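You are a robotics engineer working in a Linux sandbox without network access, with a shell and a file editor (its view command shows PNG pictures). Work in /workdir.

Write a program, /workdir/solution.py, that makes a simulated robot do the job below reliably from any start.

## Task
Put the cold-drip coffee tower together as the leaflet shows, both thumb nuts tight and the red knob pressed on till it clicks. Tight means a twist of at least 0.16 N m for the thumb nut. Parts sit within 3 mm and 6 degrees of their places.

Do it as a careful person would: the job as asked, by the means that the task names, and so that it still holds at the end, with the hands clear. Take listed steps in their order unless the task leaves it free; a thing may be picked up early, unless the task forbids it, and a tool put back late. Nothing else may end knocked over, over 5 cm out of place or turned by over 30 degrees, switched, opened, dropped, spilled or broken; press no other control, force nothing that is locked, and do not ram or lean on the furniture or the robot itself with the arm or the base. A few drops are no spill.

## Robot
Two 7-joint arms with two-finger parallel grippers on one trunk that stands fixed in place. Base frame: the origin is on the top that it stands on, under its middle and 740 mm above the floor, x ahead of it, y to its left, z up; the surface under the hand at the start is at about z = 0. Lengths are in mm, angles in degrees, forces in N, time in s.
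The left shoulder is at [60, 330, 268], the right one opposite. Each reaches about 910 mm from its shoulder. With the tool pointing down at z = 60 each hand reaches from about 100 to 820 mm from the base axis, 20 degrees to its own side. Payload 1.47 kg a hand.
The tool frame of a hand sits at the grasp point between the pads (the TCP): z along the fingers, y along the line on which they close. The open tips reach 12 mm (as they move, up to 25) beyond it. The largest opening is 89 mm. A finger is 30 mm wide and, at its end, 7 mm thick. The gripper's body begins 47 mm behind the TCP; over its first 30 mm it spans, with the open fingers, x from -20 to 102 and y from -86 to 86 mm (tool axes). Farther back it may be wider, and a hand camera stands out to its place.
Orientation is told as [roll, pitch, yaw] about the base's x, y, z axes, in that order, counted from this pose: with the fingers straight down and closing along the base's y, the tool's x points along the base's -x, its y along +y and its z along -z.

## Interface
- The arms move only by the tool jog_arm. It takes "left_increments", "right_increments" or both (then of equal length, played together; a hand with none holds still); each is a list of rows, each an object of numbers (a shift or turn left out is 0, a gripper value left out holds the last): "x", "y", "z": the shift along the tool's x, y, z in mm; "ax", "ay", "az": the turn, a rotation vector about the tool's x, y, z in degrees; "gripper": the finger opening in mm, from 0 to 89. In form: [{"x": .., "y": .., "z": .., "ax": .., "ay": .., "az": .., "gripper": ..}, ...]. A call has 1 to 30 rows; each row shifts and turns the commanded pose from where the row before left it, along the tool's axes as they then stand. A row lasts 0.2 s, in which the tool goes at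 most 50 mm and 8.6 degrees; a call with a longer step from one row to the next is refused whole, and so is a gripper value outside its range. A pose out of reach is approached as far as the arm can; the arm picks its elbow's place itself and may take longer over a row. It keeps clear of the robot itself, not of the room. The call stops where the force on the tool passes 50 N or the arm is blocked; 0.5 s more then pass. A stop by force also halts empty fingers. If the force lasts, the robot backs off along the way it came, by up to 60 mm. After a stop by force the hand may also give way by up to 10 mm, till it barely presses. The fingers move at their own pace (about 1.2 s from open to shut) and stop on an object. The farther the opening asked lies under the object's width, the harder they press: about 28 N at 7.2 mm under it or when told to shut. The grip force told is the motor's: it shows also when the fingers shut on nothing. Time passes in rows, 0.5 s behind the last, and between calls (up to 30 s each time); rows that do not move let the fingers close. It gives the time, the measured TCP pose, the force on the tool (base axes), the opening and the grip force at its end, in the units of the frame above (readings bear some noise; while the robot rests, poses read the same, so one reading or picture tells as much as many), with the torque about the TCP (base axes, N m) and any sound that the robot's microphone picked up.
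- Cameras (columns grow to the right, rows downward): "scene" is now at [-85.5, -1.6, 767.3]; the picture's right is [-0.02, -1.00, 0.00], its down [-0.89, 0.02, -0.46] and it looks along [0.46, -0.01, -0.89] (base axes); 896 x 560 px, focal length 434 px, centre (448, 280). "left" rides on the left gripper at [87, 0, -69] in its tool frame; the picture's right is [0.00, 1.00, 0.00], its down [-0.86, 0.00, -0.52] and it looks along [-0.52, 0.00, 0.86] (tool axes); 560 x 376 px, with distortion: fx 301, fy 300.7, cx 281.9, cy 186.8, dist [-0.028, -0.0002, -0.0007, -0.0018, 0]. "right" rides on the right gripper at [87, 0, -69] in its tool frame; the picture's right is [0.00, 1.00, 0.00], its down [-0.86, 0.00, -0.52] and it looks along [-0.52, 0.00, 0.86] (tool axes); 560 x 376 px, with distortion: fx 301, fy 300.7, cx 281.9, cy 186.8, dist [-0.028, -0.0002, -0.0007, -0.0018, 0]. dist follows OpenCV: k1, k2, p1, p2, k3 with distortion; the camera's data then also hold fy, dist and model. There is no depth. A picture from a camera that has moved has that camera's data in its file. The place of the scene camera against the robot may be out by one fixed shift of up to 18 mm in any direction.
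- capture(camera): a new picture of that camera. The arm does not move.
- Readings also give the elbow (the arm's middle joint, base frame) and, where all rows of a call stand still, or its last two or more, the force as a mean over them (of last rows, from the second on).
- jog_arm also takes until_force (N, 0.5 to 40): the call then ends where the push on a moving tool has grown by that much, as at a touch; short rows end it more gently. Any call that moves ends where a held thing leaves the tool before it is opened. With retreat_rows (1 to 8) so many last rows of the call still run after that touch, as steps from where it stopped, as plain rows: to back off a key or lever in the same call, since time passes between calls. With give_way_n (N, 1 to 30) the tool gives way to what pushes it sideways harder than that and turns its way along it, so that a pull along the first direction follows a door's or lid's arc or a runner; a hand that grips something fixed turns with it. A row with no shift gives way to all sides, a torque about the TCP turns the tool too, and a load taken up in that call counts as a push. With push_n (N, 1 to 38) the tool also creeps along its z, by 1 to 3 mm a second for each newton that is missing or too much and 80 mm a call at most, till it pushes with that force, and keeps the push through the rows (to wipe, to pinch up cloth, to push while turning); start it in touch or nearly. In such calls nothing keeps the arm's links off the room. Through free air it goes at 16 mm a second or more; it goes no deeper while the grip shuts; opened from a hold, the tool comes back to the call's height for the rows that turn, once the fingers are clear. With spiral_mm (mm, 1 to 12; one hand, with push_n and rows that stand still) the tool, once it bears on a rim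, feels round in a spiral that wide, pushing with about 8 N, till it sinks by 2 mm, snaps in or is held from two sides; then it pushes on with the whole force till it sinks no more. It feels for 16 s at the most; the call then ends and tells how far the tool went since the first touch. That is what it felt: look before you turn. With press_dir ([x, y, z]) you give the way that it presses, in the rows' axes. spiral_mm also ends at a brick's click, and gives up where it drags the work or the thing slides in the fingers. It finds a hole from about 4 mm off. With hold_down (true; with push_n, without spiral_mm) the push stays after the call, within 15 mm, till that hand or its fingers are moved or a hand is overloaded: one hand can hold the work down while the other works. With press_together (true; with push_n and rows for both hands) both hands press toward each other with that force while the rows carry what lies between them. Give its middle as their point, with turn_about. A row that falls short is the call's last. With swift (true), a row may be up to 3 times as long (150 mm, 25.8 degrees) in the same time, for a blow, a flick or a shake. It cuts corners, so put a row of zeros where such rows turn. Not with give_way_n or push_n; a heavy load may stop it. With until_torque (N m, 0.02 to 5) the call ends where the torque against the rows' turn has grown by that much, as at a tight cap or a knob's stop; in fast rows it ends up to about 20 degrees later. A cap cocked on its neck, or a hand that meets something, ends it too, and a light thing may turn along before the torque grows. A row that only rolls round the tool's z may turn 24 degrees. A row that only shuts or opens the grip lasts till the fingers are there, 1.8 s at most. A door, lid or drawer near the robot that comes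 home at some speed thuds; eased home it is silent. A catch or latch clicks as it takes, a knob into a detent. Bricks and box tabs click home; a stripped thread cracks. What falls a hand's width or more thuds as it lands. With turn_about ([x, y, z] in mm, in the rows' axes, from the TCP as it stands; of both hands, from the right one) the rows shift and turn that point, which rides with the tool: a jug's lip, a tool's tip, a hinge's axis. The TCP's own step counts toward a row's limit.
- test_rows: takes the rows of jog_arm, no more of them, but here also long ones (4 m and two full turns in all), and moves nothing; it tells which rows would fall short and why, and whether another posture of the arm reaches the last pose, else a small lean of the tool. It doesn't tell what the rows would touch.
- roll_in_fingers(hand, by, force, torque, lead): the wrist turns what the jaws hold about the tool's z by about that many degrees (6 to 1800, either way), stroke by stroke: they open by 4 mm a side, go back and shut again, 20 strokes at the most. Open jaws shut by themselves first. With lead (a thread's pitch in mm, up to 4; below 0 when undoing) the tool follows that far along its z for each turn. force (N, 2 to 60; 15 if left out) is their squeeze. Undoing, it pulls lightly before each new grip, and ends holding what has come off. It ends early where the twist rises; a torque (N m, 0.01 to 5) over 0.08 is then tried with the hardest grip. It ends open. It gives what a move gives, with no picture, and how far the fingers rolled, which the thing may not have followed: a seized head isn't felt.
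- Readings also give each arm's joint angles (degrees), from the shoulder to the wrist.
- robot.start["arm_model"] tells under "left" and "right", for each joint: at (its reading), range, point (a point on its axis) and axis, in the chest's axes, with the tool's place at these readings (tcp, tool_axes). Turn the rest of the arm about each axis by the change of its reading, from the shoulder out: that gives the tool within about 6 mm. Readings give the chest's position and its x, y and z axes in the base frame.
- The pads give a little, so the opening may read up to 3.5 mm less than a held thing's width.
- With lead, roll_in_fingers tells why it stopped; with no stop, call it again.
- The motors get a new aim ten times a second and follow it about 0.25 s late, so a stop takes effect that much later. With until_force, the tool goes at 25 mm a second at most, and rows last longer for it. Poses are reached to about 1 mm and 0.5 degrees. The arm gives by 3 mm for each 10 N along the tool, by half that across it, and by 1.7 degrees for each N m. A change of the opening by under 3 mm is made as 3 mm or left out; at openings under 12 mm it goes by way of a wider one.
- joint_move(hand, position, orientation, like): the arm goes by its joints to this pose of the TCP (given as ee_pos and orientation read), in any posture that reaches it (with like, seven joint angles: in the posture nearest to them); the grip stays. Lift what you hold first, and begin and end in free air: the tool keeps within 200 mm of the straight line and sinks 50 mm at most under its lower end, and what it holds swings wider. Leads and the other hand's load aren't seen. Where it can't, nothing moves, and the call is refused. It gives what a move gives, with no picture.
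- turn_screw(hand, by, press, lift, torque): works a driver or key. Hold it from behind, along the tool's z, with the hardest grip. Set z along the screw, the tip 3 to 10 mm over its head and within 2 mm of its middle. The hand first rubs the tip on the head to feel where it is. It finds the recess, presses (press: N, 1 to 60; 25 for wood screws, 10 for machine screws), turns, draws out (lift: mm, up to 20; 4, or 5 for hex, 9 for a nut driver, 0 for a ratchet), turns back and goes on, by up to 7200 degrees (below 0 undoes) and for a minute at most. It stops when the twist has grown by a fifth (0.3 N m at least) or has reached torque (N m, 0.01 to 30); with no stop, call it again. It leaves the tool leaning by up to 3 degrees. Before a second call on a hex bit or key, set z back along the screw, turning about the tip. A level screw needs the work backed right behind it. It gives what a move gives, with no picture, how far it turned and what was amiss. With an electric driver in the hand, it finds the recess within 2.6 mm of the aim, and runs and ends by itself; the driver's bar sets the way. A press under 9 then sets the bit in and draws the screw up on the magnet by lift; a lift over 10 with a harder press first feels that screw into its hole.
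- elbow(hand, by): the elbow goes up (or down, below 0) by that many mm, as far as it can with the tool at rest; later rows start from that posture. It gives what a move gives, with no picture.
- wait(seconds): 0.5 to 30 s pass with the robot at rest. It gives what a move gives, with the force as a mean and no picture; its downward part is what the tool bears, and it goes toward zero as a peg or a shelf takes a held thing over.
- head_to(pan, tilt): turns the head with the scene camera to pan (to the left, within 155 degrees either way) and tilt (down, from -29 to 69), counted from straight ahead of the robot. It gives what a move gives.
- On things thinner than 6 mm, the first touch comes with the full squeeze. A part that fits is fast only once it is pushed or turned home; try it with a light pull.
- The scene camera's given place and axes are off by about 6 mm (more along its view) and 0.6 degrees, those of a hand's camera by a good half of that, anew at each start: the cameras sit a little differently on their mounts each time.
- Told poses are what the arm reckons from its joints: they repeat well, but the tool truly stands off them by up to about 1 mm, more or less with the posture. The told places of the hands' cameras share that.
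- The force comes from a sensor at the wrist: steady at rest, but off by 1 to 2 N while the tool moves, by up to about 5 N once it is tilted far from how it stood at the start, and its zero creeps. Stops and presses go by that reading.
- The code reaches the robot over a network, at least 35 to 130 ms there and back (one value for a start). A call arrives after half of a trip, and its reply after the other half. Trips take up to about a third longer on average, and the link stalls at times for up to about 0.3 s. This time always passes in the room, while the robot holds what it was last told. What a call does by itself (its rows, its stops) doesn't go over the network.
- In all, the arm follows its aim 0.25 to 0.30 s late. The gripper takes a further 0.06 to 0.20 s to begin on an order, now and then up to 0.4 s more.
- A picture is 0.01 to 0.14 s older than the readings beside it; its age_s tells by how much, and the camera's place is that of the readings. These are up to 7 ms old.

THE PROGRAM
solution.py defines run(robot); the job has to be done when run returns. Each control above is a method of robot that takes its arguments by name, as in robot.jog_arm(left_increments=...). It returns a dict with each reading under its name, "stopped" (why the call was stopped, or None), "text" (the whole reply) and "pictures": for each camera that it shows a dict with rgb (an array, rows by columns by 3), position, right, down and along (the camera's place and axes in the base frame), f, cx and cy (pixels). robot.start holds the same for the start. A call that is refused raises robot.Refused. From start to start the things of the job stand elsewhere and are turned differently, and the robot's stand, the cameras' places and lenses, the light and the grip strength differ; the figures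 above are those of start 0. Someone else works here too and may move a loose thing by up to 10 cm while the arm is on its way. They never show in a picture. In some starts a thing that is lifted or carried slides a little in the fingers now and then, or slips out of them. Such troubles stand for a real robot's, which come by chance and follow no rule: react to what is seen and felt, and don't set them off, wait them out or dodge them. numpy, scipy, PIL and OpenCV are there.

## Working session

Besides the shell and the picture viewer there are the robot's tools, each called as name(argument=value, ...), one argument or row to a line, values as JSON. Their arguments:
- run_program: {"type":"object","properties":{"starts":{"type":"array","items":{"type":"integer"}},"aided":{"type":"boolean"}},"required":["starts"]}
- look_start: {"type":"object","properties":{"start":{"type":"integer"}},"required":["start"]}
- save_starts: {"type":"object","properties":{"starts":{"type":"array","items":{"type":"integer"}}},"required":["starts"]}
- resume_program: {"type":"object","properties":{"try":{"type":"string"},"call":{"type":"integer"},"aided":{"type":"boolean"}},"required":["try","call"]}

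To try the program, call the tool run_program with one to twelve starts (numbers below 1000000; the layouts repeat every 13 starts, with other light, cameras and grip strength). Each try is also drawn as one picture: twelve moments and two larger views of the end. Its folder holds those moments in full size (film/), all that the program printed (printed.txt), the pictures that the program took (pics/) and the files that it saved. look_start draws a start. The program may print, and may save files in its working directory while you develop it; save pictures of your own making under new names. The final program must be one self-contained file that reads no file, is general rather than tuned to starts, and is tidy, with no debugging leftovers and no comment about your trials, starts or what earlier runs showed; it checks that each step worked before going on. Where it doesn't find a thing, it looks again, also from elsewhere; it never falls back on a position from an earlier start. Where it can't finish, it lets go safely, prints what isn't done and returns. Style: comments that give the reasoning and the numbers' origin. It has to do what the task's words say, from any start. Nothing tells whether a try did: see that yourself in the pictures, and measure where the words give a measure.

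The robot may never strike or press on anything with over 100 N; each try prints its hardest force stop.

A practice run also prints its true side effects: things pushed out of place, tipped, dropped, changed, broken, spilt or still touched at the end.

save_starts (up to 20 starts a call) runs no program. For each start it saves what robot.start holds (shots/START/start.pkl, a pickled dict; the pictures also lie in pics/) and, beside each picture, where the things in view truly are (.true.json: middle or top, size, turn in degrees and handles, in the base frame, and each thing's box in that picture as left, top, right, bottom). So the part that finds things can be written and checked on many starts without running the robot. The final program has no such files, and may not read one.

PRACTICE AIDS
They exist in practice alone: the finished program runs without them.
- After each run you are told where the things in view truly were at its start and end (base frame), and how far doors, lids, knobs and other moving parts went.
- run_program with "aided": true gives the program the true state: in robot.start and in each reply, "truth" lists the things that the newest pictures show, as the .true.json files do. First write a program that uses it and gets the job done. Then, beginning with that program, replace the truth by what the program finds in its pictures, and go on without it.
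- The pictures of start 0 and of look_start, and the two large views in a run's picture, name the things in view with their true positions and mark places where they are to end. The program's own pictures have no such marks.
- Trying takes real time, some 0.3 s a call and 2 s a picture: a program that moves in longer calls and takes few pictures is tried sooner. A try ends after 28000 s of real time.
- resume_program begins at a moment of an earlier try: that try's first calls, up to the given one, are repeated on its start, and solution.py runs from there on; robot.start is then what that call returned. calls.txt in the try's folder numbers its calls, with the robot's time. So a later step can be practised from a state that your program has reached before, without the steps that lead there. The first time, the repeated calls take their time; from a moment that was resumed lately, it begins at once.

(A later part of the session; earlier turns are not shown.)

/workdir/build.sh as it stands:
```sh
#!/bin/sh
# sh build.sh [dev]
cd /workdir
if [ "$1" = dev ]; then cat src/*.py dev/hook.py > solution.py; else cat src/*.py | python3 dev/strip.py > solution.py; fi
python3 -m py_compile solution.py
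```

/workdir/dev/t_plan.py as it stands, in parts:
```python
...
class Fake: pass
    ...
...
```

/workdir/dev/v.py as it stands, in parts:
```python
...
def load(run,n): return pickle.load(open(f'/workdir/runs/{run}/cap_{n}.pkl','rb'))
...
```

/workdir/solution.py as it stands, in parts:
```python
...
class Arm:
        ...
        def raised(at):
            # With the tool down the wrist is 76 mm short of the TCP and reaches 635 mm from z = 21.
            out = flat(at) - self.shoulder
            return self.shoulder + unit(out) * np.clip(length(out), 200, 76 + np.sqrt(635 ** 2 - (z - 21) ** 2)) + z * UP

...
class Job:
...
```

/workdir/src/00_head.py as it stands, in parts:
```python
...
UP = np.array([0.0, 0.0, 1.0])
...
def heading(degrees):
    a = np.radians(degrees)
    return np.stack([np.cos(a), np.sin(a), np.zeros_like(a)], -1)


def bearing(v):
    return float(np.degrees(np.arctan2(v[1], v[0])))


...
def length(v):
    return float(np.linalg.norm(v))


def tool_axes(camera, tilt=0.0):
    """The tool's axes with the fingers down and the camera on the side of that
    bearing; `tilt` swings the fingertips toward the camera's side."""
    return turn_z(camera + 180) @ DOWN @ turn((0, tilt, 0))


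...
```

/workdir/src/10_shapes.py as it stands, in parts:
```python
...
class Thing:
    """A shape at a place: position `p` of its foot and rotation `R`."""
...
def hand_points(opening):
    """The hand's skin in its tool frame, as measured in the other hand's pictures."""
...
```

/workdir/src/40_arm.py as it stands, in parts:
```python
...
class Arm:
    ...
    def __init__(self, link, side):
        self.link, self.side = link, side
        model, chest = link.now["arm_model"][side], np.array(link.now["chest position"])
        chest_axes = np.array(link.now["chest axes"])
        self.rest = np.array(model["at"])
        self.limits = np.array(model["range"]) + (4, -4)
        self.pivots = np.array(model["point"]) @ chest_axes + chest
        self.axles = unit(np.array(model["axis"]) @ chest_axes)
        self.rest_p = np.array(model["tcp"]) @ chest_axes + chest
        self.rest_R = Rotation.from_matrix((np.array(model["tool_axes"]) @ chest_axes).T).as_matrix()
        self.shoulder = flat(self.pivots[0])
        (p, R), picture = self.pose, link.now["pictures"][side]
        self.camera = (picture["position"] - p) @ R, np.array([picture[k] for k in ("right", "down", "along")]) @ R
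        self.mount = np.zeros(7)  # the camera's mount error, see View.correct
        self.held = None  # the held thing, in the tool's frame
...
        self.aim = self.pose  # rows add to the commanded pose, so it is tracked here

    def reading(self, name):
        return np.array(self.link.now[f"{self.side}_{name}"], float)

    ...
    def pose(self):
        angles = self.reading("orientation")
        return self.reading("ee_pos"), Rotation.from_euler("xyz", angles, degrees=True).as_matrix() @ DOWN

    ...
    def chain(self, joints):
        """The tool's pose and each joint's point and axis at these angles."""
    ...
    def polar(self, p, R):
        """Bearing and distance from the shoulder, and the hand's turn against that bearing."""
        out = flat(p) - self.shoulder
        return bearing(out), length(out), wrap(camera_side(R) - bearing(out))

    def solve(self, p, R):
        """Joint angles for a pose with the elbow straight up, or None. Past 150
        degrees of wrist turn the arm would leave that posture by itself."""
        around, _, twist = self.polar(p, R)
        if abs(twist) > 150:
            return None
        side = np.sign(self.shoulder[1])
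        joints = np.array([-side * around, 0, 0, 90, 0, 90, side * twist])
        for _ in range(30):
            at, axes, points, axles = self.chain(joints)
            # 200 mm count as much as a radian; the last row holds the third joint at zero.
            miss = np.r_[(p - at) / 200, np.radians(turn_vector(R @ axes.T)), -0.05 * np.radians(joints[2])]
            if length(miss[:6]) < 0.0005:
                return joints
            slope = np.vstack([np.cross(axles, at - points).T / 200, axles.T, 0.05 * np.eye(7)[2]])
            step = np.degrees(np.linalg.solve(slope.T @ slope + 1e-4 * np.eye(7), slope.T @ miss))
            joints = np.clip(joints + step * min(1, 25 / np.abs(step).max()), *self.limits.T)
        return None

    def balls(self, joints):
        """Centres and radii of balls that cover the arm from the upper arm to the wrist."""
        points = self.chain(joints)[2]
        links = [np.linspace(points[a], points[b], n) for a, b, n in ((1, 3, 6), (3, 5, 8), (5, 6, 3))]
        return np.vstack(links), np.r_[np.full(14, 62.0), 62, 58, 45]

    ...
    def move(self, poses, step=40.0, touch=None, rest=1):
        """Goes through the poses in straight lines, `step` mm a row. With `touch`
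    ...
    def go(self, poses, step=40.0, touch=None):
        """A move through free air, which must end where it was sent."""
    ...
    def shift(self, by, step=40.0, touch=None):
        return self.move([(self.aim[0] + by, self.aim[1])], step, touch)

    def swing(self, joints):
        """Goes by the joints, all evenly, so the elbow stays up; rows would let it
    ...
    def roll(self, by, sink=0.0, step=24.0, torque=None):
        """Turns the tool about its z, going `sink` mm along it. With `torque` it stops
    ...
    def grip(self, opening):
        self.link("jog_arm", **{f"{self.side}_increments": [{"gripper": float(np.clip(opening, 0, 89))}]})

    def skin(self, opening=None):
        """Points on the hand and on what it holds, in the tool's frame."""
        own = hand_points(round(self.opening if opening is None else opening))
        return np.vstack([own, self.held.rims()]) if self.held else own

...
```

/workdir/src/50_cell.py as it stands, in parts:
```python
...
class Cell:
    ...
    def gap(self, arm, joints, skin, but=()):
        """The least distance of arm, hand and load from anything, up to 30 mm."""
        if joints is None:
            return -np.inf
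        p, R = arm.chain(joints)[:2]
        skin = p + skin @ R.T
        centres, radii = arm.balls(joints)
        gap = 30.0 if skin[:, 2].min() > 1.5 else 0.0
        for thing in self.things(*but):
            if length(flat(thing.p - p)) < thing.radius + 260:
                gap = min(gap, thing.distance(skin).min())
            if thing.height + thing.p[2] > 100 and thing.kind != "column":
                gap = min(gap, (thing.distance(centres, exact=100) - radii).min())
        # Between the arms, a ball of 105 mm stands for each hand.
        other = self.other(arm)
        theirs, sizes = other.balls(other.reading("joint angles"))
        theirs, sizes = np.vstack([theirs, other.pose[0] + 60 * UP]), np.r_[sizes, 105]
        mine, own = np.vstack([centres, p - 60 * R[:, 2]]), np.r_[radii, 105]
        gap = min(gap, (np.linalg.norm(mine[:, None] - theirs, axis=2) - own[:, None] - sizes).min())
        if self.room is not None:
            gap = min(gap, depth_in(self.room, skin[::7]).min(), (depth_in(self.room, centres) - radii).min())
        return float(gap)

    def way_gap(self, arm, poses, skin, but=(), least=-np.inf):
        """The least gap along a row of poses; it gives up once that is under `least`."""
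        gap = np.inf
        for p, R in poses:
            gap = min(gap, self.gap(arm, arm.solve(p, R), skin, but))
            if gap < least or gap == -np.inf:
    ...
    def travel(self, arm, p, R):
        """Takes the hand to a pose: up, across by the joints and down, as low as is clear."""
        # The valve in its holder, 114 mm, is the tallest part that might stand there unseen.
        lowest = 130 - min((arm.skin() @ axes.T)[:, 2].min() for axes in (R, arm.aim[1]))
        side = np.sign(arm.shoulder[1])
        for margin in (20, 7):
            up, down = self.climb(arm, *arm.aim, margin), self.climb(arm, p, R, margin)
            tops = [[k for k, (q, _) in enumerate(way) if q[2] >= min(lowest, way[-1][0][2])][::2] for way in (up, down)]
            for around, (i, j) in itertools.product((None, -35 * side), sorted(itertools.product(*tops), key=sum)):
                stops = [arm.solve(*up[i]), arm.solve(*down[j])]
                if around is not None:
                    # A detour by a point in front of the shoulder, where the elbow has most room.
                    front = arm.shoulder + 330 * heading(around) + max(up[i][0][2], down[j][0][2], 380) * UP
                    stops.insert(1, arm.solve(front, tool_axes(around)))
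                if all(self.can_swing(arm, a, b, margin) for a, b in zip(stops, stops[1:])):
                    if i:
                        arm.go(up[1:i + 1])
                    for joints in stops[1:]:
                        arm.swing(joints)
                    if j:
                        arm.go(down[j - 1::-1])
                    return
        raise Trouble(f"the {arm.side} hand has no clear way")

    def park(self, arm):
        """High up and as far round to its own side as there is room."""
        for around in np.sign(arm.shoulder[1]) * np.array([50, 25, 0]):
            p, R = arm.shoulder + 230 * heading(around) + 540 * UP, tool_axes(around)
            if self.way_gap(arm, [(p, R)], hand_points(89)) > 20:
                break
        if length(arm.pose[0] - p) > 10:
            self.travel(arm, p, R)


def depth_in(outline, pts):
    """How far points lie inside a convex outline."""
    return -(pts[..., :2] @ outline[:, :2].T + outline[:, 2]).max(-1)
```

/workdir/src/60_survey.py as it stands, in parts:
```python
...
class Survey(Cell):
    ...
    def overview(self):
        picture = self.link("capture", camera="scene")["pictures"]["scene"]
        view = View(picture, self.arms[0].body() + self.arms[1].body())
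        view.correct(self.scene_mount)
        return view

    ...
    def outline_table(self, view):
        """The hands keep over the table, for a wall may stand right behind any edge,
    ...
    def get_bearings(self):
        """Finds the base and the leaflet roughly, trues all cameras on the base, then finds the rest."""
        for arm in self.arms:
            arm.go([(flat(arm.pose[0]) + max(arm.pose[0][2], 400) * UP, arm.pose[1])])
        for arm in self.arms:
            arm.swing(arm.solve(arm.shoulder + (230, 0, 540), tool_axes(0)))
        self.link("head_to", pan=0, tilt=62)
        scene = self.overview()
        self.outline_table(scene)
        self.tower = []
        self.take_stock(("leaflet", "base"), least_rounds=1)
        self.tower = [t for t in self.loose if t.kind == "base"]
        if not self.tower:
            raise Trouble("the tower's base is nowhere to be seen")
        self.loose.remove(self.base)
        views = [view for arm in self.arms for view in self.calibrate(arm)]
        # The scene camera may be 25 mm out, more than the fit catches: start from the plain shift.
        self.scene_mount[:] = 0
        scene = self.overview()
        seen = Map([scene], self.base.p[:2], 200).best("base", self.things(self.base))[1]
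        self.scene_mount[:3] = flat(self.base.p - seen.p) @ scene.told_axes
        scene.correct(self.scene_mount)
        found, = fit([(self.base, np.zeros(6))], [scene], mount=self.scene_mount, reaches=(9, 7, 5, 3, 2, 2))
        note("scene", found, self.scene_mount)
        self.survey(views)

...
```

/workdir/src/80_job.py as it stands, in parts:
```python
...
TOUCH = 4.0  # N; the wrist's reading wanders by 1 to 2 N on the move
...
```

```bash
                if thing.distance(flat(other.p)[None] + thing.p[2] + 5 * UP)[0] < other.radius + 2:
                    return other
        return None

    def blocker(self, thing):
        """The nearest part without which a hand could get at a thing."""
        others = [t for t in self.loose if t.kind in STEP_OF and t.kind != "valve" and t is not thing]
        for other in sorted(others, key=lambda t: length(t.p - thing.p))[:3]:
            if self.plan(thing, but=[other]) and self.plan(other):
                return other
        raise Trouble(f"no hand can get at the {thing.kind}")

    def free_spot(self, kind, grasp, seat=None):
        """A place to set down a held part, from which it can later go into its seat,
        and the grasp that puts it there."""
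        spots = np.array([(x, y, 0.0) for x in range(160, 600, 30) for y in range(-420, 421, 30)])
        spots = spots[depth_in(self.table, spots) > 120]
        room = np.min([t.distance(spots + z * UP, exact=300) for t in self.things() for z in (5, 60, 150)], axis=0)
        room -= Thing(kind, (0, 0, 0)).radius
        # 70 mm round it let the open hand in from any side; the middle suits both arms.
        worth = np.minimum(room, 70) - np.linalg.norm(spots - (330, 0, 0), axis=1) / 12
        for k in np.argsort(-worth)[:60]:
            thing = Thing(kind, spots[k], bearing(spots[k] - grasp.arm.shoulder))
            down = self.best_side(thing, grasp.arm, grasp.tilt, grasp.shift)
            if room[k] > 15 and down.score > 2 and (seat is None or (self.plan(thing, seat) or (None, False))[1]):
                return thing, down
        raise Trouble(f"there is no room to set the {kind} down")
E
cat > src/80_job.py <<'E'


# ---------------------------------------------------------------- the job

TOUCH = 4.0  # N; the wrist's reading wanders by 1 to 2 N on the move
TIGHT = 0.24  # N m; 0.16 is asked, and the wrist's reading is good to about 0.03
NUT_DOWN = 206.0  # mm; the foot of a nut that bears on the beech shelf
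# Where to try next when a part stands on a rim, in mm along and across the fingers' faces.
PECKS = ((0, 0), (0, 0), (0.7, 0), (-0.7, 0), (0, 0.7), (0, -0.7), (1.4, 0), (-1.4, 0), (0, 1.3), (0, -1.3))


class Job(Planner):
    """Takes the parts up and puts the tower together."""

    # ------------------------------------------------------------ taking up and setting down

    def check_grip(self, arm):
        """The pads give by up to 3.5 mm; if the fingers are closer, the part is gone."""
        if arm.opening < STEP_OF[arm.held.kind].width - 3.5:
            kind, arm.held = arm.held.kind, None
            raise Trouble(f"the {kind} slipped out of the fingers")

    def approach(self, thing, grasp):
        """Brings the open hand over a part and has a close look at it and its neighbours."""
        arm = grasp.arm
        self.park(self.other(arm))
        self.travel(arm, *way_out(thing, grasp)[-1])
        arm.grip(grasp.opening)
        view = self.look(arm)
        self.check_table([view, self.overview()])
        found, = fit([off_by(thing, 8, 4)], [view], self.things(thing), reaches=(12, 9, 6, 3, 2, 2))
        note("hover", found, thing.p, thing.yaw)
        if found < 0.4:
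            raise Trouble(f"the {thing.kind} doesn't show where it was expected")
        for other in self.loose:
            if other is not thing and other.kind != "leaflet" and length(other.p - thing.p) < other.radius + 130:
                self.refine(other, [view])

    def pick(self, thing, grasp):
        arm, width = grasp.arm, STEP_OF[thing.kind].width
        self.approach(thing, grasp)
        if not thing.is_round:
            grasp = grasp._replace(camera=grasp.camera + wrap(thing.yaw - grasp.camera, 180))
        way = way_out(thing, grasp)
        arm.go(way[-1:])
        try:
            arm.go(way[-2::-1], step=5, touch=TOUCH)
            arm.grip(width - 10)
            if abs(arm.opening - width + 0.5) > 2.5:
                raise Trouble(f"the fingers didn't close on the {thing.kind}")
            found, = fit([off_by(thing, 3, 2)], [self.look(arm)], self.things(thing), reaches=(6, 3, 2, 2))
            arm.held, arm.grasp, arm.taken_from = thing.seen_from(*arm.pose), grasp, thing
            note("held", found, arm.held.p, arm.opening)
            self.loose.remove(thing)
            arm.move(way[1:], step=15)
            self.check_grip(arm)
        except Trouble:
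            arm.grip(grasp.opening)
            arm.move(way[-1:], step=15)
            raise

    def pose_for(self, arm, goal, camera):
        """The tool's pose that stands the held part upright on the goal, the camera near that bearing."""
        part, R = arm.held.carried_by(*arm.pose), arm.pose[1]
        swing = wrap(camera - camera_side(R))
        if not part.is_round:
            swing += wrap(goal.yaw - part.yaw - swing, 180)
        R = turn(np.degrees(np.cross(turn_z(swing) @ part.R[:, 2], UP))) @ turn_z(swing) @ R
        return goal.p - R @ arm.held.p, R

    def find_in_hand(self, arm, view):
        """Looks how the part lies in the fingers now."""
        self.check_grip(arm)
        part = arm.held.carried_by(*arm.pose)
        found, = fit([(part, (1, 1, 0.3, 0.3, 0.3, 0 if part.is_round else 1))], [view], self.things(), reaches=(4, 3, 2, 2))
        held = part.seen_from(*arm.pose)
        note("in hand", found, held.p - arm.held.p, turn_vector(held.R @ arm.held.R.T))
        arm.held = held

    def put_down(self, arm, goal, grasp):
        """Stands the held part on the table, or the valve in its holder."""
        way = way_out(goal, grasp)
        self.travel(arm, *way[-1])
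        view = self.look(arm)
        self.find_in_hand(arm, view)
        p, R = self.pose_for(arm, goal, grasp.camera)
        arm.go([(q + p - way[0][0], R) for q, _ in way[:0:-1]], step=5, touch=TOUCH)
        arm.move([(p - 6 * UP, R)], step=1.5, touch=TOUCH)
        part, arm.held = arm.held.carried_by(*arm.pose), None
        note("put down", part.p, goal.p)
        arm.grip(grasp.opening)
        self.loose.append(Thing(part.kind, flat(part.p) + goal.p[2] * UP, part.yaw))
        arm.go([(q + p - way[0][0], R) for q, _ in way[1:]], step=15)

    def fetch(self, step):
        """Gets a part into a hand, in a grip from which it can go into the tower."""
        for _ in range(5):
            seat = self.seat_of(step)
            choice = [t for t in self.loose if t.kind == step.kind]
            if not choice:
                raise Trouble(f"the {step.kind} is nowhere to be seen")
            thing = min(choice, key=lambda t: length(t.p - seat.p))
            other = self.in_the_way(thing)
            plan = None if other else self.plan(thing, seat)
            if plan is None:
                thing, seat = other or self.blocker(thing), None
                plan = self.plan(thing)
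                if plan is None:
                    raise Trouble(f"no hand can get at the {thing.kind}")
            grasp, direct = plan
            note("plan", thing.kind, grasp.arm.side, grasp[2:], grasp.score, direct)
            self.pick(thing, grasp)
            if direct:
                return grasp.arm
            self.put_down(grasp.arm, *self.free_spot(thing.kind, grasp, seat))
        raise Trouble(f"the {step.kind} can't be gripped as the tower needs it")

    # ------------------------------------------------------------ fitting

    def find_tower(self, view, but=()):
        """Looks where the base is; the parts on it go with it."""
        base = self.base
        riders = [t.seen_from(base.p, base.R) for t in self.tower[1:]]
        found, = fit([(base, (3, 3, 0.3, 0.1, 0.1, 1))], [view], self.things(base) + list(but), reaches=(6, 4, 3, 2, 2))
        # It stands on the table: what the fit gives for height and lean is only noise.
        base.p, base.R = flat(base.p), turn_z(base.yaw)
        for part, rider in zip(self.tower[1:], riders):
            moved = rider.carried_by(base.p, base.R)
            part.p, part.R = moved.p, moved.R
        note("tower", found, base.p, base.yaw)
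        return found

    def measure(self, step, arm, close=True):
        """Looks where the tower and the held part are, in one and the same
        picture, so that the errors of arm and camera fall out."""
        view = self.look(arm)
        self.find_in_hand(arm, view)
        part = arm.held.carried_by(*arm.pose)
        self.find_tower(view, [part])
        onto = next(t for t in self.tower if t.kind == step.onto)
        if onto is not self.base and close:
            before = onto.p
            seen, = fit([(onto, (1, 1, 0.2, 0.1, 0.1, 0 if onto.is_round else 0.3))], [view], self.things(onto) + [part], reaches=(4, 3, 2, 2))
            note("onto", seen, onto.p - before)

    def line_up(self, arm, goal, above):
        """Brings the held part's foot to `above` mm over the goal, within 0.3 mm.

        The motors take no step under 1 mm or half a degree, so the hand backs off
        by more than that and comes again, which lands anew to about 0.25 mm."""
        for attempt in range(9):
            part = arm.held.carried_by(*arm.pose)
            miss = goal.p + above * UP - part.p
            twist = 0.0 if part.is_round else wrap(goal.yaw - part.yaw, 180)
            if length(miss[:2]) + POST_X * abs(np.radians(twist)) / 2 < 0.27 + 0.03 * attempt and abs(miss[2]) < 1.2:
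                break
            gain = 1.0 if attempt == 0 else 0.6
            p, R = arm.aim[0] + gain * miss, turn_z(gain * twist) @ arm.aim[1]
            arm.move([(p + (2.5, 2.5, 4), turn_z(0 if part.is_round else 1.5) @ R), (p, R)], rest=2)
        note("  line", attempt, miss, twist)

    def insert(self, step, arm, camera):
        """Lowers the held part into its seat; where it stands on a rim, lifts it and tries beside."""
        above = step.entry + 3
        for along, across in PECKS:
            self.measure(step, arm)
            seat = self.seat_of(step)
            goal = seat.moved(seat.p + along * heading(camera) + across * heading(camera + 90))
            p, R = self.pose_for(arm, goal, camera)
            arm.move([(p + above * UP, R)], rest=2)
            self.line_up(arm, goal, above)
            touched = arm.shift(-(above + 5) * UP, step=1.5, touch=TOUCH)
            self.check_grip(arm)
            left = arm.held.carried_by(*arm.pose).p[2] - seat.p[2]
            note("down", touched, left, arm.pose[0] - p, arm.reading("force"), arm.reading("wrist_torque"))
            if left < 2.5:
                return
            above = max(left, step.entry if left > step.entry - 3 else 0) + 3
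            arm.shift(7 * UP)
        raise Trouble(f"the {step.kind} doesn't go into its seat")

    def place(self, step, arm):
        seat = self.seat_of(step)
        grasp = self.best_side(seat, arm, arm.grasp.tilt, arm.grasp.shift, in_tower=True)
        note("place", grasp[2:], grasp.score)
        if not np.isfinite(grasp.score):
            raise Trouble(f"the hand has no room to bring the {step.kind} in")
        high = self.over_tower(seat)
        p, R = self.pose_for(arm, seat, grasp.camera)
        self.travel(arm, p + high * UP, R)
        self.measure(step, arm, close=False)
        p, R = self.pose_for(arm, self.seat_of(step), grasp.camera)
        arm.go([(p + high * UP, R)])
        try:
            arm.go([(p + (step.entry + 9) * UP, R)], step=5, touch=TOUCH)
            self.insert(step, arm, grasp.camera)
            part = arm.held.carried_by(*arm.pose)
            if step.kind == "nut":
                self.tighten(arm, part)
            if step.kind == "knob":
                self.press_on(arm, part)
            arm.held = None
            self.tower.append(part)
        finally:
            if not arm.held:
                arm.grip(grasp.opening)
            arm.move([(flat(arm.aim[0]) + (p[2] + high + 10) * UP, arm.aim[1])], step=15)
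        view = self.look(arm)
        self.find_tower(view)
        found, = fit([(part, (2, 2, 1, 0.5, 0.5, 0 if part.is_round else 1))], [view], self.things(part), reaches=(5, 3, 2, 2))
        note("check", found, self.base.local(part.p))

    def twist(self, arm):
        self.link("wait", seconds=0.5)
        return float(arm.reading("wrist_torque")[2])

    def tighten(self, arm, nut):
        """Runs a nut down in strokes of the wrist, and pulls it up to the torque."""
        step = STEP_OF["nut"]
        around = bearing(nut.p - arm.shoulder)
        p, R = flat(nut.p) + (NUT_DOWN + 5.5 + tip_reach(step.width)) * UP, tool_axes(around + 120)
        arm.held = None
        for stroke in range(16):
            arm.grip(step.width + 10)
            back = arm.polar(p, R)[2] - arm.polar(*arm.aim)[2]
            if abs(back) > 1:
                arm.roll(-back)
            arm.move([(p + (2, 2, 4), R), (p, R)], rest=2)
            arm.grip(step.width - 10)
            zero = self.twist(arm)
            note("grip", arm.opening, arm.pose[0] - p, arm.reading("force"), arm.reading("wrist_torque"))
            stopped = arm.roll(240, sink=1.5, step=8, torque=0.1)
            note("stroke", stroke, stopped, arm.polar(*arm.pose)[2], self.twist(arm) - zero, arm.pose[0] - p, arm.reading("force"), arm.reading("wrist_torque"))
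            if stopped:
                for _ in range(30):
                    got = self.twist(arm) - zero
                    note("pull", got, arm.polar(*arm.pose)[2])
                    if abs(got) > TIGHT:
                        nut.p[2] = NUT_DOWN
                        return
                    if arm.polar(*arm.pose)[2] < -140:
                        break
                    arm.roll(3)
        raise Trouble("the nut doesn't come tight")

    def press_on(self, arm, knob):
        for _ in range(12):
            arm.shift(-1.5 * UP, step=1)
            note("press", self.link.now["text"][-500:-130], arm.held.carried_by(*arm.pose).p, arm.reading("force"))
            if "click" in self.link.now["text"] or abs(arm.reading("force")[2]) > 42:
                break
        knob.p[2] = 277

    # ------------------------------------------------------------ the whole

    def put_back(self):
        """Stands whatever a hand holds where it is safe."""
        for arm in self.arms:
            if arm.held and arm.opening < STEP_OF[arm.held.kind].width - 3.5:
                arm.held = None
            if arm.held and arm.held.kind == "valve":
                self.put_down(arm, arm.taken_from, arm.grasp)
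            elif arm.held:
                self.put_down(arm, *self.free_spot(arm.held.kind, arm.grasp))

    def run(self):
        self.get_bearings()
        for step in STEPS:
            for attempt in range(4):
                try:
                    if attempt:
                        self.put_back()
                        self.survey()
                    self.place(step, self.fetch(step))
                    break
                except Trouble as trouble:
                    note("TROUBLE", trouble)
                    print(f"{step.kind}: {trouble}")
            else:
                return
        for arm in self.arms:
            self.park(arm)


def run(robot):
    Job(robot).run()
E
python3 - <<'E'
s=open('/workdir/src/40_arm.py').read()
s=s.replace("""        self.held = None  # the held thing, in the tool's frame
""","""        self.held = None  # the held thing, in the tool's frame
        self.grasp = self.taken_from = None  # how it was gripped, and where it stood
""")
open('/workdir/src/40_arm.py','w').write(s)
s=open('/workdir/dev/hook.py').read()
a=s.index('def _truth_survey'); b=s.index('_init=Job.__init__')
s=s[:a]+s[b:]
open('/workdir/dev/hook.py','w').write(s)
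E
cat > dev/t_plan.py <<'E'
exec(open('/workdir/dev/v.py').read())
import json
class Fake: pass
for n in map(int,sys.argv[1:]):
    r=Fake(); r.start=pickle.load(open(f'/workdir/shots/{n}/start.pkl','rb')); j=Job(r)
    tr=[]
    for m in (n,n+13,n+26):
      for f in glob.glob(f'/workdir/shots/{m}/pics/*.true.json'):
        for t in json.load(open(f))['things']:
            if not any(t['name']==s['name'] and length(np.subtract(t['centre'],s['centre']))<15 for s in tr): tr.append(t)
    ts=truth_things(tr); j.tower=[t for t in ts if t.kind=='base']; j.loose=[t for t in ts if t.kind!='base']
    j.outline_table(View(r.start['pictures']['scene']))
    def setarm(a,q):
        p,R=a.chain(q)[:2]; j.link.now[a.side+'_ee_pos']=p; j.link.now[a.side+'_orientation']=Rotation.from_matrix(R@DOWN).as_euler('xyz',degrees=True); j.link.now[a.side+'_joint angles']=q; a.aim=(p,R)
    for a in j.arms:
        setarm(a,a.solve(a.shoulder+(230,0,540),tool_axes(0)))
        a.swing=lambda q,a=a:setarm(a,q); a.go=lambda poses,a=a,**k:setarm(a,a.solve(*poses[-1]))
    out=[]; t0=time.time()
    def pick(t,g):
        a=g.arm; j.park(j.other(a)); w=way_out(t,g); j.travel(a,*w[-1]); a.held=t.seen_from(*w[0]); j.loose.remove(t); a.grasp=g; j.link.now[a.side+'_grip_width']=STEP_OF[t.kind].width
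        out.append('%s:%s%s%s %.0f'%(t.kind[:4],a.side[0],'' if not g.tilt else '(%d)'%g.tilt,'' if not g.shift else '[%d]'%g.shift,g.score))
    def put_down(a,t,g): j.travel(a,*way_out(t,g)[-1]); a.held=None; j.loose.append(t); out[-1]+='->%d,%d'%tuple(t.p[:2])
    j.pick=pick; j.put_down=put_down
    for a in j.arms: j.park(a)
    for st in STEPS:
        try:
            a=j.fetch(st); seat=j.seat_of(st); g=j.best_side(seat,a,a.grasp.tilt,a.grasp.shift,in_tower=True); out[-1]+='/%.0f'%g.score
            p,R=grasp_pose(seat,g); j.travel(a,p+j.over_tower(seat)*UP,R); a.held=None; a.go([(p+(j.over_tower(seat)+10)*UP,R)])
        except Trouble as e:
            out.append(st.kind+':'+str(e).upper())
            for a in j.arms: a.held=None
        j.tower.append(j.seat_of(st))
    print(n,'%.0fs'%(time.time()-t0),', '.join(out),flush=True)
E
export OMP_NUM_THREADS=1 OPENBLAS_NUM_THREADS=1; (python3 dev/t_plan.py 0 1 2 3 4 5 6 > tmp/o1 2>&1 & python3 dev/t_plan.py 7 8 9 10 11 12 > tmp/o2 2>&1; wait); cat tmp/o1 tmp/o2
```

```text
0 21s cara:l 9/4, funn:l 9/6, waln:l 9/2, cyli:l 10/8, filt:l(-15) 9/7, dish:l 10/8, beec:l 8/7, nut:l(-15) 9/8, nut:l(15) 8/8, tank:l(15) 9/8, valv:l 9/8, lid:l 10/8, knob:l 9/8
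1 20s cara:l 10/4, funn:l 10/6, waln:l 8/2, cyli:l 10/8, filter:THE FILTER IS NOWHERE TO BE SEEN, dish:l 9/8, beec:l(15)[-20] 8/7, nut:l 9/8, nut:l(-30) 8/8, tank:l 9/8, valv:l 9/8, lid:l 10/8, knob:l(15) 9/8
2 33s cara:l 10/5, funn:l 9/6, waln:l 9/2, cyli:l(-15) 9/8, filt:l 9/8, dish:l(-15) 10/8, tank:l 9->400,120, beec:l[20] 9/8, nut:l 9/8, nut:l(15) 8/8, tank:l 10/8, valv:l(15) 9/8, lid:l(15) 9/8, knob:l(15) 8/8
Traceback (most recent call last):
  File "/workdir/dev/t_plan.py", line 28, in <module>
    p,R=grasp_pose(seat,g); j.travel(a,p+j.over_tower(seat)*UP,R); a.held=None; a.go([(p+(j.over_tower(seat)+10)*UP,R)])
                                                                                ~~~~^^^^^^^^^^^^^^^^^^^^^^^^^^^^^^^^^^^^
  File "/workdir/dev/t_plan.py", line 17, in <lambda>
    a.swing=lambda q,a=a:setarm(a,q); a.go=lambda poses,a=a,**k:setarm(a,a.solve(*poses[-1]))
                                                                ~~~~~~^^^^^^^^^^^^^^^^^^^^^^^
  File "/workdir/dev/t_plan.py", line 14, in setarm
    p,R=a.chain(q)[:2]; j.link.now[a.side+'_ee_pos']=p; j.link.now[a.side+'_orientation']=Rotation.from_matrix(R@DOWN).as_euler('xyz',degrees=True); j.link.now[a.side+'_joint angles']=q; a.aim=(p,R)
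        ~~~~~~~^^^
  File "/workdir/src/40_arm.py", line 57, in chain
    for k, change in enumerate(joints - self.rest):
                               ~~~~~~~^~~~~~~~~~~
TypeError: unsupported operand type(s) for -: 'NoneType' and 'float'
7 25s cara:l 10/4, funn:l 9/5, waln:l(15)[40] 7/8, cyli:l(-15) 9/8, filt:l 10/8, dish:l 8/8, beec:l 9/7, nut:l 10/8, nut:l 10/8, tank:l 9/8, valv:l 9/8, lid:l(-15) 9/8, knob:THE KNOB IS NOWHERE TO BE SEEN
8 24s cara:l 10/4, funn:l 9/5, waln:r 6->280,330, waln:r 9/2, cyli:r 9/8, filt:r 9/8, dish:r 9/8, beec:r 8/8, nut:r 10/8, nut:r(-15) 8/8, tank:r 10/8, valv:r 10/8, lid:r 9/8, knob:r(-15) 8/8
9 22s cara:l 10/4, funn:l 10/6, waln:l 8/2, cyli:l 10/8, filter:THE FILTER IS NOWHERE TO BE SEEN, dish:l 9/8, beec:l 9/8, nut:l(-15) 9/8, nut:l 8/8, tank:l(15) 9/8, valv:l 9/8, lid:l 10/8, knob:l(-15) 9/8
10 28s cara:l 9/4, funn:l 9/5, waln:l(15)[-20] 7->280,-360, waln:l(15)[40] 8/7, cyli:l 10/8, filt:l(-30) 8->460,180, filt:l 10/8, dish:l 10/8, tank:l 10->460,210, beec:l 9/7, nut:l 10/7, nut:l 9/8, tank:l 10/8, valv:l 9/8, lid:l 10/8, knob:l 9/8
11 20s carafe:THE CARAFE IS NOWHERE TO BE SEEN, funn:r 10/4, waln:l 10->340,-330, waln:l 9/2, cyli:l(-30) 8/7, filt:l 9/7, dish:l(-15) 4/7, beec:l 9/7, nut:l 10/7, nut:l 9/8, tank:l 10/7, valv:l 10/7, lid:l 10/7, knob:l 9/7
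12 41s cara:r(15) 9->340,-360, cara:r 9/4, funn:r(-15) 9->220,330, funn:r 9/6, waln:r 9/2, cyli:r 9/8, filt:r 9/8, dish:r 9/8, beec:r 9/7, nut:r(-15) 9/8, nut:r 9/8, tank:r 10/8, valv:r 10/8, lid:r 9/8, knob:r(-30) 9/8
```

```bash
cd /workdir && cat > tmp/a.py <<'E'
exec(open('/workdir/dev/v.py').read())
class Fake: pass
r=Fake(); r.start=pickle.load(open(f'/workdir/shots/0/start.pkl','rb')); j=Job(r); a=j.arms[0]
print(a.limits.T)
rng=np.random.default_rng(0); bad=[]; t0=time.time(); Q=[]
for k in range(600):
    az=rng.uniform(-120,60); rr=rng.uniform(250,650); z=rng.uniform(25,400); tw=rng.uniform(-140,140); tilt=rng.choice([0,0,15,-15])
    q=a.solve(a.shoulder+rr*heading(az)+z*UP,tool_axes(az+tw,tilt))
    if q is None: bad.append((az,rr,z,tw,tilt))
    else: Q.append(q)
print(len(bad),(time.time()-t0)/.6,'ms'); print(np.array(bad[:12])); print(np.min(Q,0),np.max(Q,0))
E
python3 tmp/a.py; python3 - <<'E'
s=open('/workdir/src/40_arm.py').read()
s=s.replace("-0.05 * np.radians(joints[2])","-0.01 * np.radians(joints[2])").replace("0.05 * np.eye(7)[2]","0.01 * np.eye(7)[2]").replace("1e-4 * np.eye(7)","1e-6 * np.eye(7)")
open('/workdir/src/40_arm.py','w').write(s)
E
python3 tmp/a.py
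```

```text
[[-171. -112. -171.    1. -171.  -91. -171.]
 [ 171.  114.  171.  177.  171.  174.  171.]]
10 1.030642588933309 ms
[[ -40.73  631.84  212.46  -20.94  -15.  ]
 [ -32.01  640.58  315.88  -53.52  -15.  ]
 [   0.22  633.37  372.14   69.51  -15.  ]
 [ -24.21  575.3   398.88  -41.84  -15.  ]
 [ -90.74  590.82  333.3   -30.44  -15.  ]
 [-105.36  600.09  378.14  -66.68  -15.  ]
 [ -92.13  646.67  369.7   -58.84    0.  ]
 [  -7.17  629.19  373.92  -21.9   -15.  ]
 [ -18.01  647.85  246.56  -22.28  -15.  ]
 [   6.72  640.81  372.59  119.51    0.  ]]
[ -66.99  -59.92   -0.14   32.26  -45.85   15.7  -151.24] [130.97  55.88   0.11 176.81  46.67 117.38 147.38]
[[-171. -112. -171.    1. -171.  -91. -171.]
 [ 171.  114.  171.  177.  171.  174.  171.]]
10 1.0003713766733806 ms
[[ -40.73  631.84  212.46  -20.94  -15.  ]
 [ -32.01  640.58  315.88  -53.52  -15.  ]
 [   0.22  633.37  372.14   69.51  -15.  ]
 [ -24.21  575.3   398.88  -41.84  -15.  ]
 [ -90.74  590.82  333.3   -30.44  -15.  ]
 [-105.36  600.09  378.14  -66.68  -15.  ]
 [ -92.13  646.67  369.7   -58.84    0.  ]
 [  -7.17  629.19  373.92  -21.9   -15.  ]
 [ -18.01  647.85  246.56  -22.28  -15.  ]
 [   6.72  640.81  372.59  119.51    0.  ]]
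[ -67.09  -59.92   -0.02   32.25  -45.85   15.7  -151.25] [131.01  55.88   0.02 176.8   46.67 117.39 147.38]
```

```bash
cd /workdir && python3 - <<'E'
s=open('src/50_cell.py').read()
s=s.replace('''        # Between the arms, a ball of 105 mm stands for each hand.
        other = self.other(arm)
        theirs, sizes = other.balls(other.reading("joint angles"))
        theirs, sizes = np.vstack([theirs, other.pose[0] + 60 * UP]), np.r_[sizes, 105]
        mine, own = np.vstack([centres, p - 60 * R[:, 2]]), np.r_[radii, 105]
        gap = min(gap, (np.linalg.norm(mine[:, None] - theirs, axis=2) - own[:, None] - sizes).min())
        if self.room is not None:
            gap = min(gap, depth_in(self.room, skin[::7]).min(), (depth_in(self.room, centres) - radii).min())
''','''        if self.room is not None:
            gap = min(gap, depth_in(self.room, skin[::7]).min(), (depth_in(self.room, centres) - radii).min())
        # The other arm is parked while this one moves. A ball of 105 mm stands for each hand.
        other = self.other(arm)
        theirs, sizes = other.balls(other.home)
        theirs, sizes = np.vstack([theirs, other.chain(other.home)[0] + 60 * UP]), np.r_[sizes, 105]
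        mine, own = np.vstack([centres, p - 60 * R[:, 2]]), np.r_[radii, 105]
        gap = min(gap, (np.linalg.norm(mine[:, None] - theirs, axis=2) - own[:, None] - sizes).min())
''')
s=s.replace('''        # The valve in its holder, 114 mm, is the tallest part''','''        self.park(self.other(arm))
        # The valve in its holder, 114 mm, is the tallest part''')
s=s.replace('''stops = [arm.solve(*up[i]), arm.solve(*down[j])]''','''stops = [arm.solve(*up[i]) if i else arm.reading("joint angles"), arm.solve(*down[j])]''')
a=s.index('    def park(self, arm):'); b=s.index('def depth_in')
s=s[:a]+'''    def park(self, arm):
        p, R = arm.chain(arm.home)[:2]
        if length(arm.pose[0] - p) > 10:
            self.travel(arm, p, R)

    def choose_homes(self):
        """Each arm parks as far round to its own side as there is room."""
        for arm in self.arms:
            for around in (50, 25):
                home = arm.raised(around * np.sign(arm.shoulder[1]))
                if self.gap(arm, home, hand_points(89)) > 20:
                    arm.home = home
                    arm.swing(home)
                    break


'''+s[b:]
open('src/50_cell.py','w').write(s)
s=open('src/40_arm.py').read()
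s=s.replace('''        self.aim = self.pose  # rows add''','''        self.home = self.raised(0)  # the joint angles at which it parks
        self.aim = self.pose  # rows add''')
s=s.replace('''    def balls(self, joints):''','''    def raised(self, around):
        """The posture with the hand drawn in high over everything, at that bearing."""
        return self.solve(self.shoulder + 230 * heading(around) + 540 * UP, tool_axes(around))

    def balls(self, joints):''')
open('src/40_arm.py','w').write(s)
s=open('src/60_survey.py').read()
s=s.replace('''            arm.swing(arm.solve(arm.shoulder + (230, 0, 540), tool_axes(0)))
        self.link("head_to", pan=0, tilt=62)
        scene = self.overview()
        self.outline_table(scene)
''','''            arm.swing(arm.home)
        self.link("head_to", pan=0, tilt=62)
        self.outline_table(self.overview())
''')
s=s.replace('''        self.loose.remove(self.base)
        views = [view''','''        self.loose.remove(self.base)
        self.choose_homes()
        views = [view''')
open('src/60_survey.py','w').write(s)
s=open('src/80_job.py').read()
s=s.replace("        self.park(self.other(arm))\n","")
open('src/80_job.py','w').write(s)
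s=open('dev/t_plan.py').read()
s=s.replace("a.go=lambda poses,a=a,**k:setarm(a,a.solve(*poses[-1]))","a.go=lambda poses,a=a,**k:setarm(a,a.solve(*poses[-1]) if a.solve(*poses[-1]) is not None else a.reading('joint angles'))").replace("    for a in j.arms: j.park(a)\n","    j.choose_homes()\n").replace("j.park(j.other(a)); ","")
s=s.replace("    j.outline_table(","""    for k,p in {1:('filter',(86,-7,0)),7:('knob',(93,14,0))}.items():
        if k==n%13: j.loose.append(Thing(*p))
    j.outline_table(""")
open('dev/t_plan.py','w').write(s)
E
export OMP_NUM_THREADS=1 OPENBLAS_NUM_THREADS=1; (python3 dev/t_plan.py 0 1 2 3 4 5 6 > tmp/o1 2>&1 & python3 dev/t_plan.py 7 8 9 10 11 12 > tmp/o2 2>&1; wait); cat tmp/o1 tmp/o2
```

```text
0 15s cara:l 9/4, funn:r 10/5, waln:l 9/2, cyli:l 10/8, filt:r 10/8, dish:l 10/8, beec:r 9/7, nut:r 9/8, nut:r 10/8, tank:l(15) 9/8, valv:r 10/8, lid:l 10/8, knob:l 9/8
1 18s cara:l 10/4, funn:l 10/6, waln:l 8/2, cyli:l 10/8, filt:l(-15) 6/8, dish:r 10/8, beec:r 9/8, nut:r 10/8, nut:r(-15) 8/8, tank:r 10/8, valv:r 10/8, lid:l 10/8, knob:l(15) 9/8
2 22s cara:l 10/5, funn:l 9/6, waln:l 9/2, cyli:r 10/8, filt:r 10/8, dish:r 9/8, tank:l 9->400,120, beec:l[20] 9/8, nut:r 10/8, nut:r(-15) 9/8, tank:l 10/8, valv:r 9/8, lid:l(15) 9/8, knob:r 10/8
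3 18s cara:l 9/3, funn:r 9/4, waln:r 9/2, cyli:r 10/7, filt:l 9/7, dish:r 10/7, beec:r 10/7, nut:l 9/8, nut:l 10/7, tank:l(15) 8/8, valv:l 9/8, lid:r 9/7, knob:r 9/7
4 21s cara:l 9/3, funn:l 10/5, waln:r 9/2, cyli:l 10/7, filt:l 10/7, dish:r(-15) 6/7, tank:l 10->400,30, beec:l 9/7, nut:r(-15) 9/8, nut:r 10/8, tank:l 10/7, valv:r 9/8, lid:l 9/7, knob:r 9/8
5 17s carafe:THE CARAFE IS NOWHERE TO BE SEEN, funn:r 9/5, waln:r 8/1, cyli:l 10/7, filt:l 10/7, dish:l 9/7, beec:l 10/7, nut:r(15) 9/7, nut:r 9/7, tank:l 9/7, valv:r 10/7, lid:l 10/7, knob:r(-15) 9/7
6 17s cara:r 10/4, funn:l 10/5, waln:l 9/2, cyli:l 10/8, filt:l 9/8, dish:r 9/8, beec:l[-20] -3/7, nut:l 9/8, nut:r 9/8, tank:r 10/8, valv:r 10/8, lid:l(15) 8/8, knob:r 5/8
7 17s cara:l 10/4, funn:l 9/5, waln:l(15)[40] 7/8, cyli:r 9/8, filt:l 10/8, dish:l 8/8, beec:l 9/7, nut:r 10/8, nut:l 10/8, tank:r 10/8, valv:r 10/8, lid:r 9/8, knob:r(-15) 9/8
8 15s cara:l 10/4, funn:r 9/6, waln:r 9/2, cyli:l 10/8, filt:l 9/8, dish:r 9/8, beec:l 9/7, nut:r 10/8, nut:l(-15) 9/8, tank:r 10/8, valv:r 10/8, lid:l 10/8, knob:l 10/8
9 19s cara:l 10/4, funn:l 10/6, waln:l 8/2, cyli:l 10/8, filter:THE FILTER IS NOWHERE TO BE SEEN, dish:r 10/8, beec:l 9/8, nut:r 10/8, nut:r 9/8, tank:l(15) 9/8, valv:r 10/8, lid:l 10/8, knob:r(-15) 10/8
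10 18s cara:l 9/4, funn:r 10/6, waln:r 8/2, cyli:l 10/8, filt:l(-30) 8->460,180, filt:l 10/8, dish:l 10/8, tank:l 10->460,210, beec:l 9/7, nut:l 10/7, nut:r 10/8, tank:l 10/8, valv:r 10/8, lid:l 10/8, knob:r 10/8
11 15s carafe:THE CARAFE IS NOWHERE TO BE SEEN, funn:r 10/4, waln:l 10/2, cyli:r(15) 9/7, filt:l 9/7, dish:r(15) 9/7, beec:r 9/6, nut:r 10/7, nut:r 10/7, tank:l 10/7, valv:r 10/7, lid:l 10/7, knob:r 9/7
12 23s cara:r(15) 9->340,-360, cara:r 9/4, funn:l 9/6, waln:l 9/2, cyli:l 9/8, filt:r 9/8, dish:l 9/8, beec:l 9/8, nut:r(-15) 9/8, nut:l 9/8, tank:r 10/8, valv:r 10/8, lid:l 10/8, knob:l(15) 9/8
```

```bash
cd /workdir && python3 - <<'E'
s=open('src/80_job.py').read()
s=s.replace('''        arm.held = None
        for stroke in range(16):
            arm.grip(step.width + 10)
            back = arm.polar(p, R)[2] - arm.polar(*arm.aim)[2]
            if abs(back) > 1:
                arm.roll(-back)
            arm.move(''','''        arm.held = None
        arm.grip(step.width + 10)
        arm.shift(35 * UP, step=10)
        arm.swing(arm.solve(p + 35 * UP, R))
        arm.go([(p + 4 * UP, R)], step=5, touch=TOUCH)
        for stroke in range(16):
            if stroke:
                arm.grip(step.width + 10)
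                arm.roll(arm.polar(*arm.aim)[2] - 120)
            arm.move(''')
open('src/80_job.py','w').write(s)
E
sh build.sh dev
```

```text
(no output)
```

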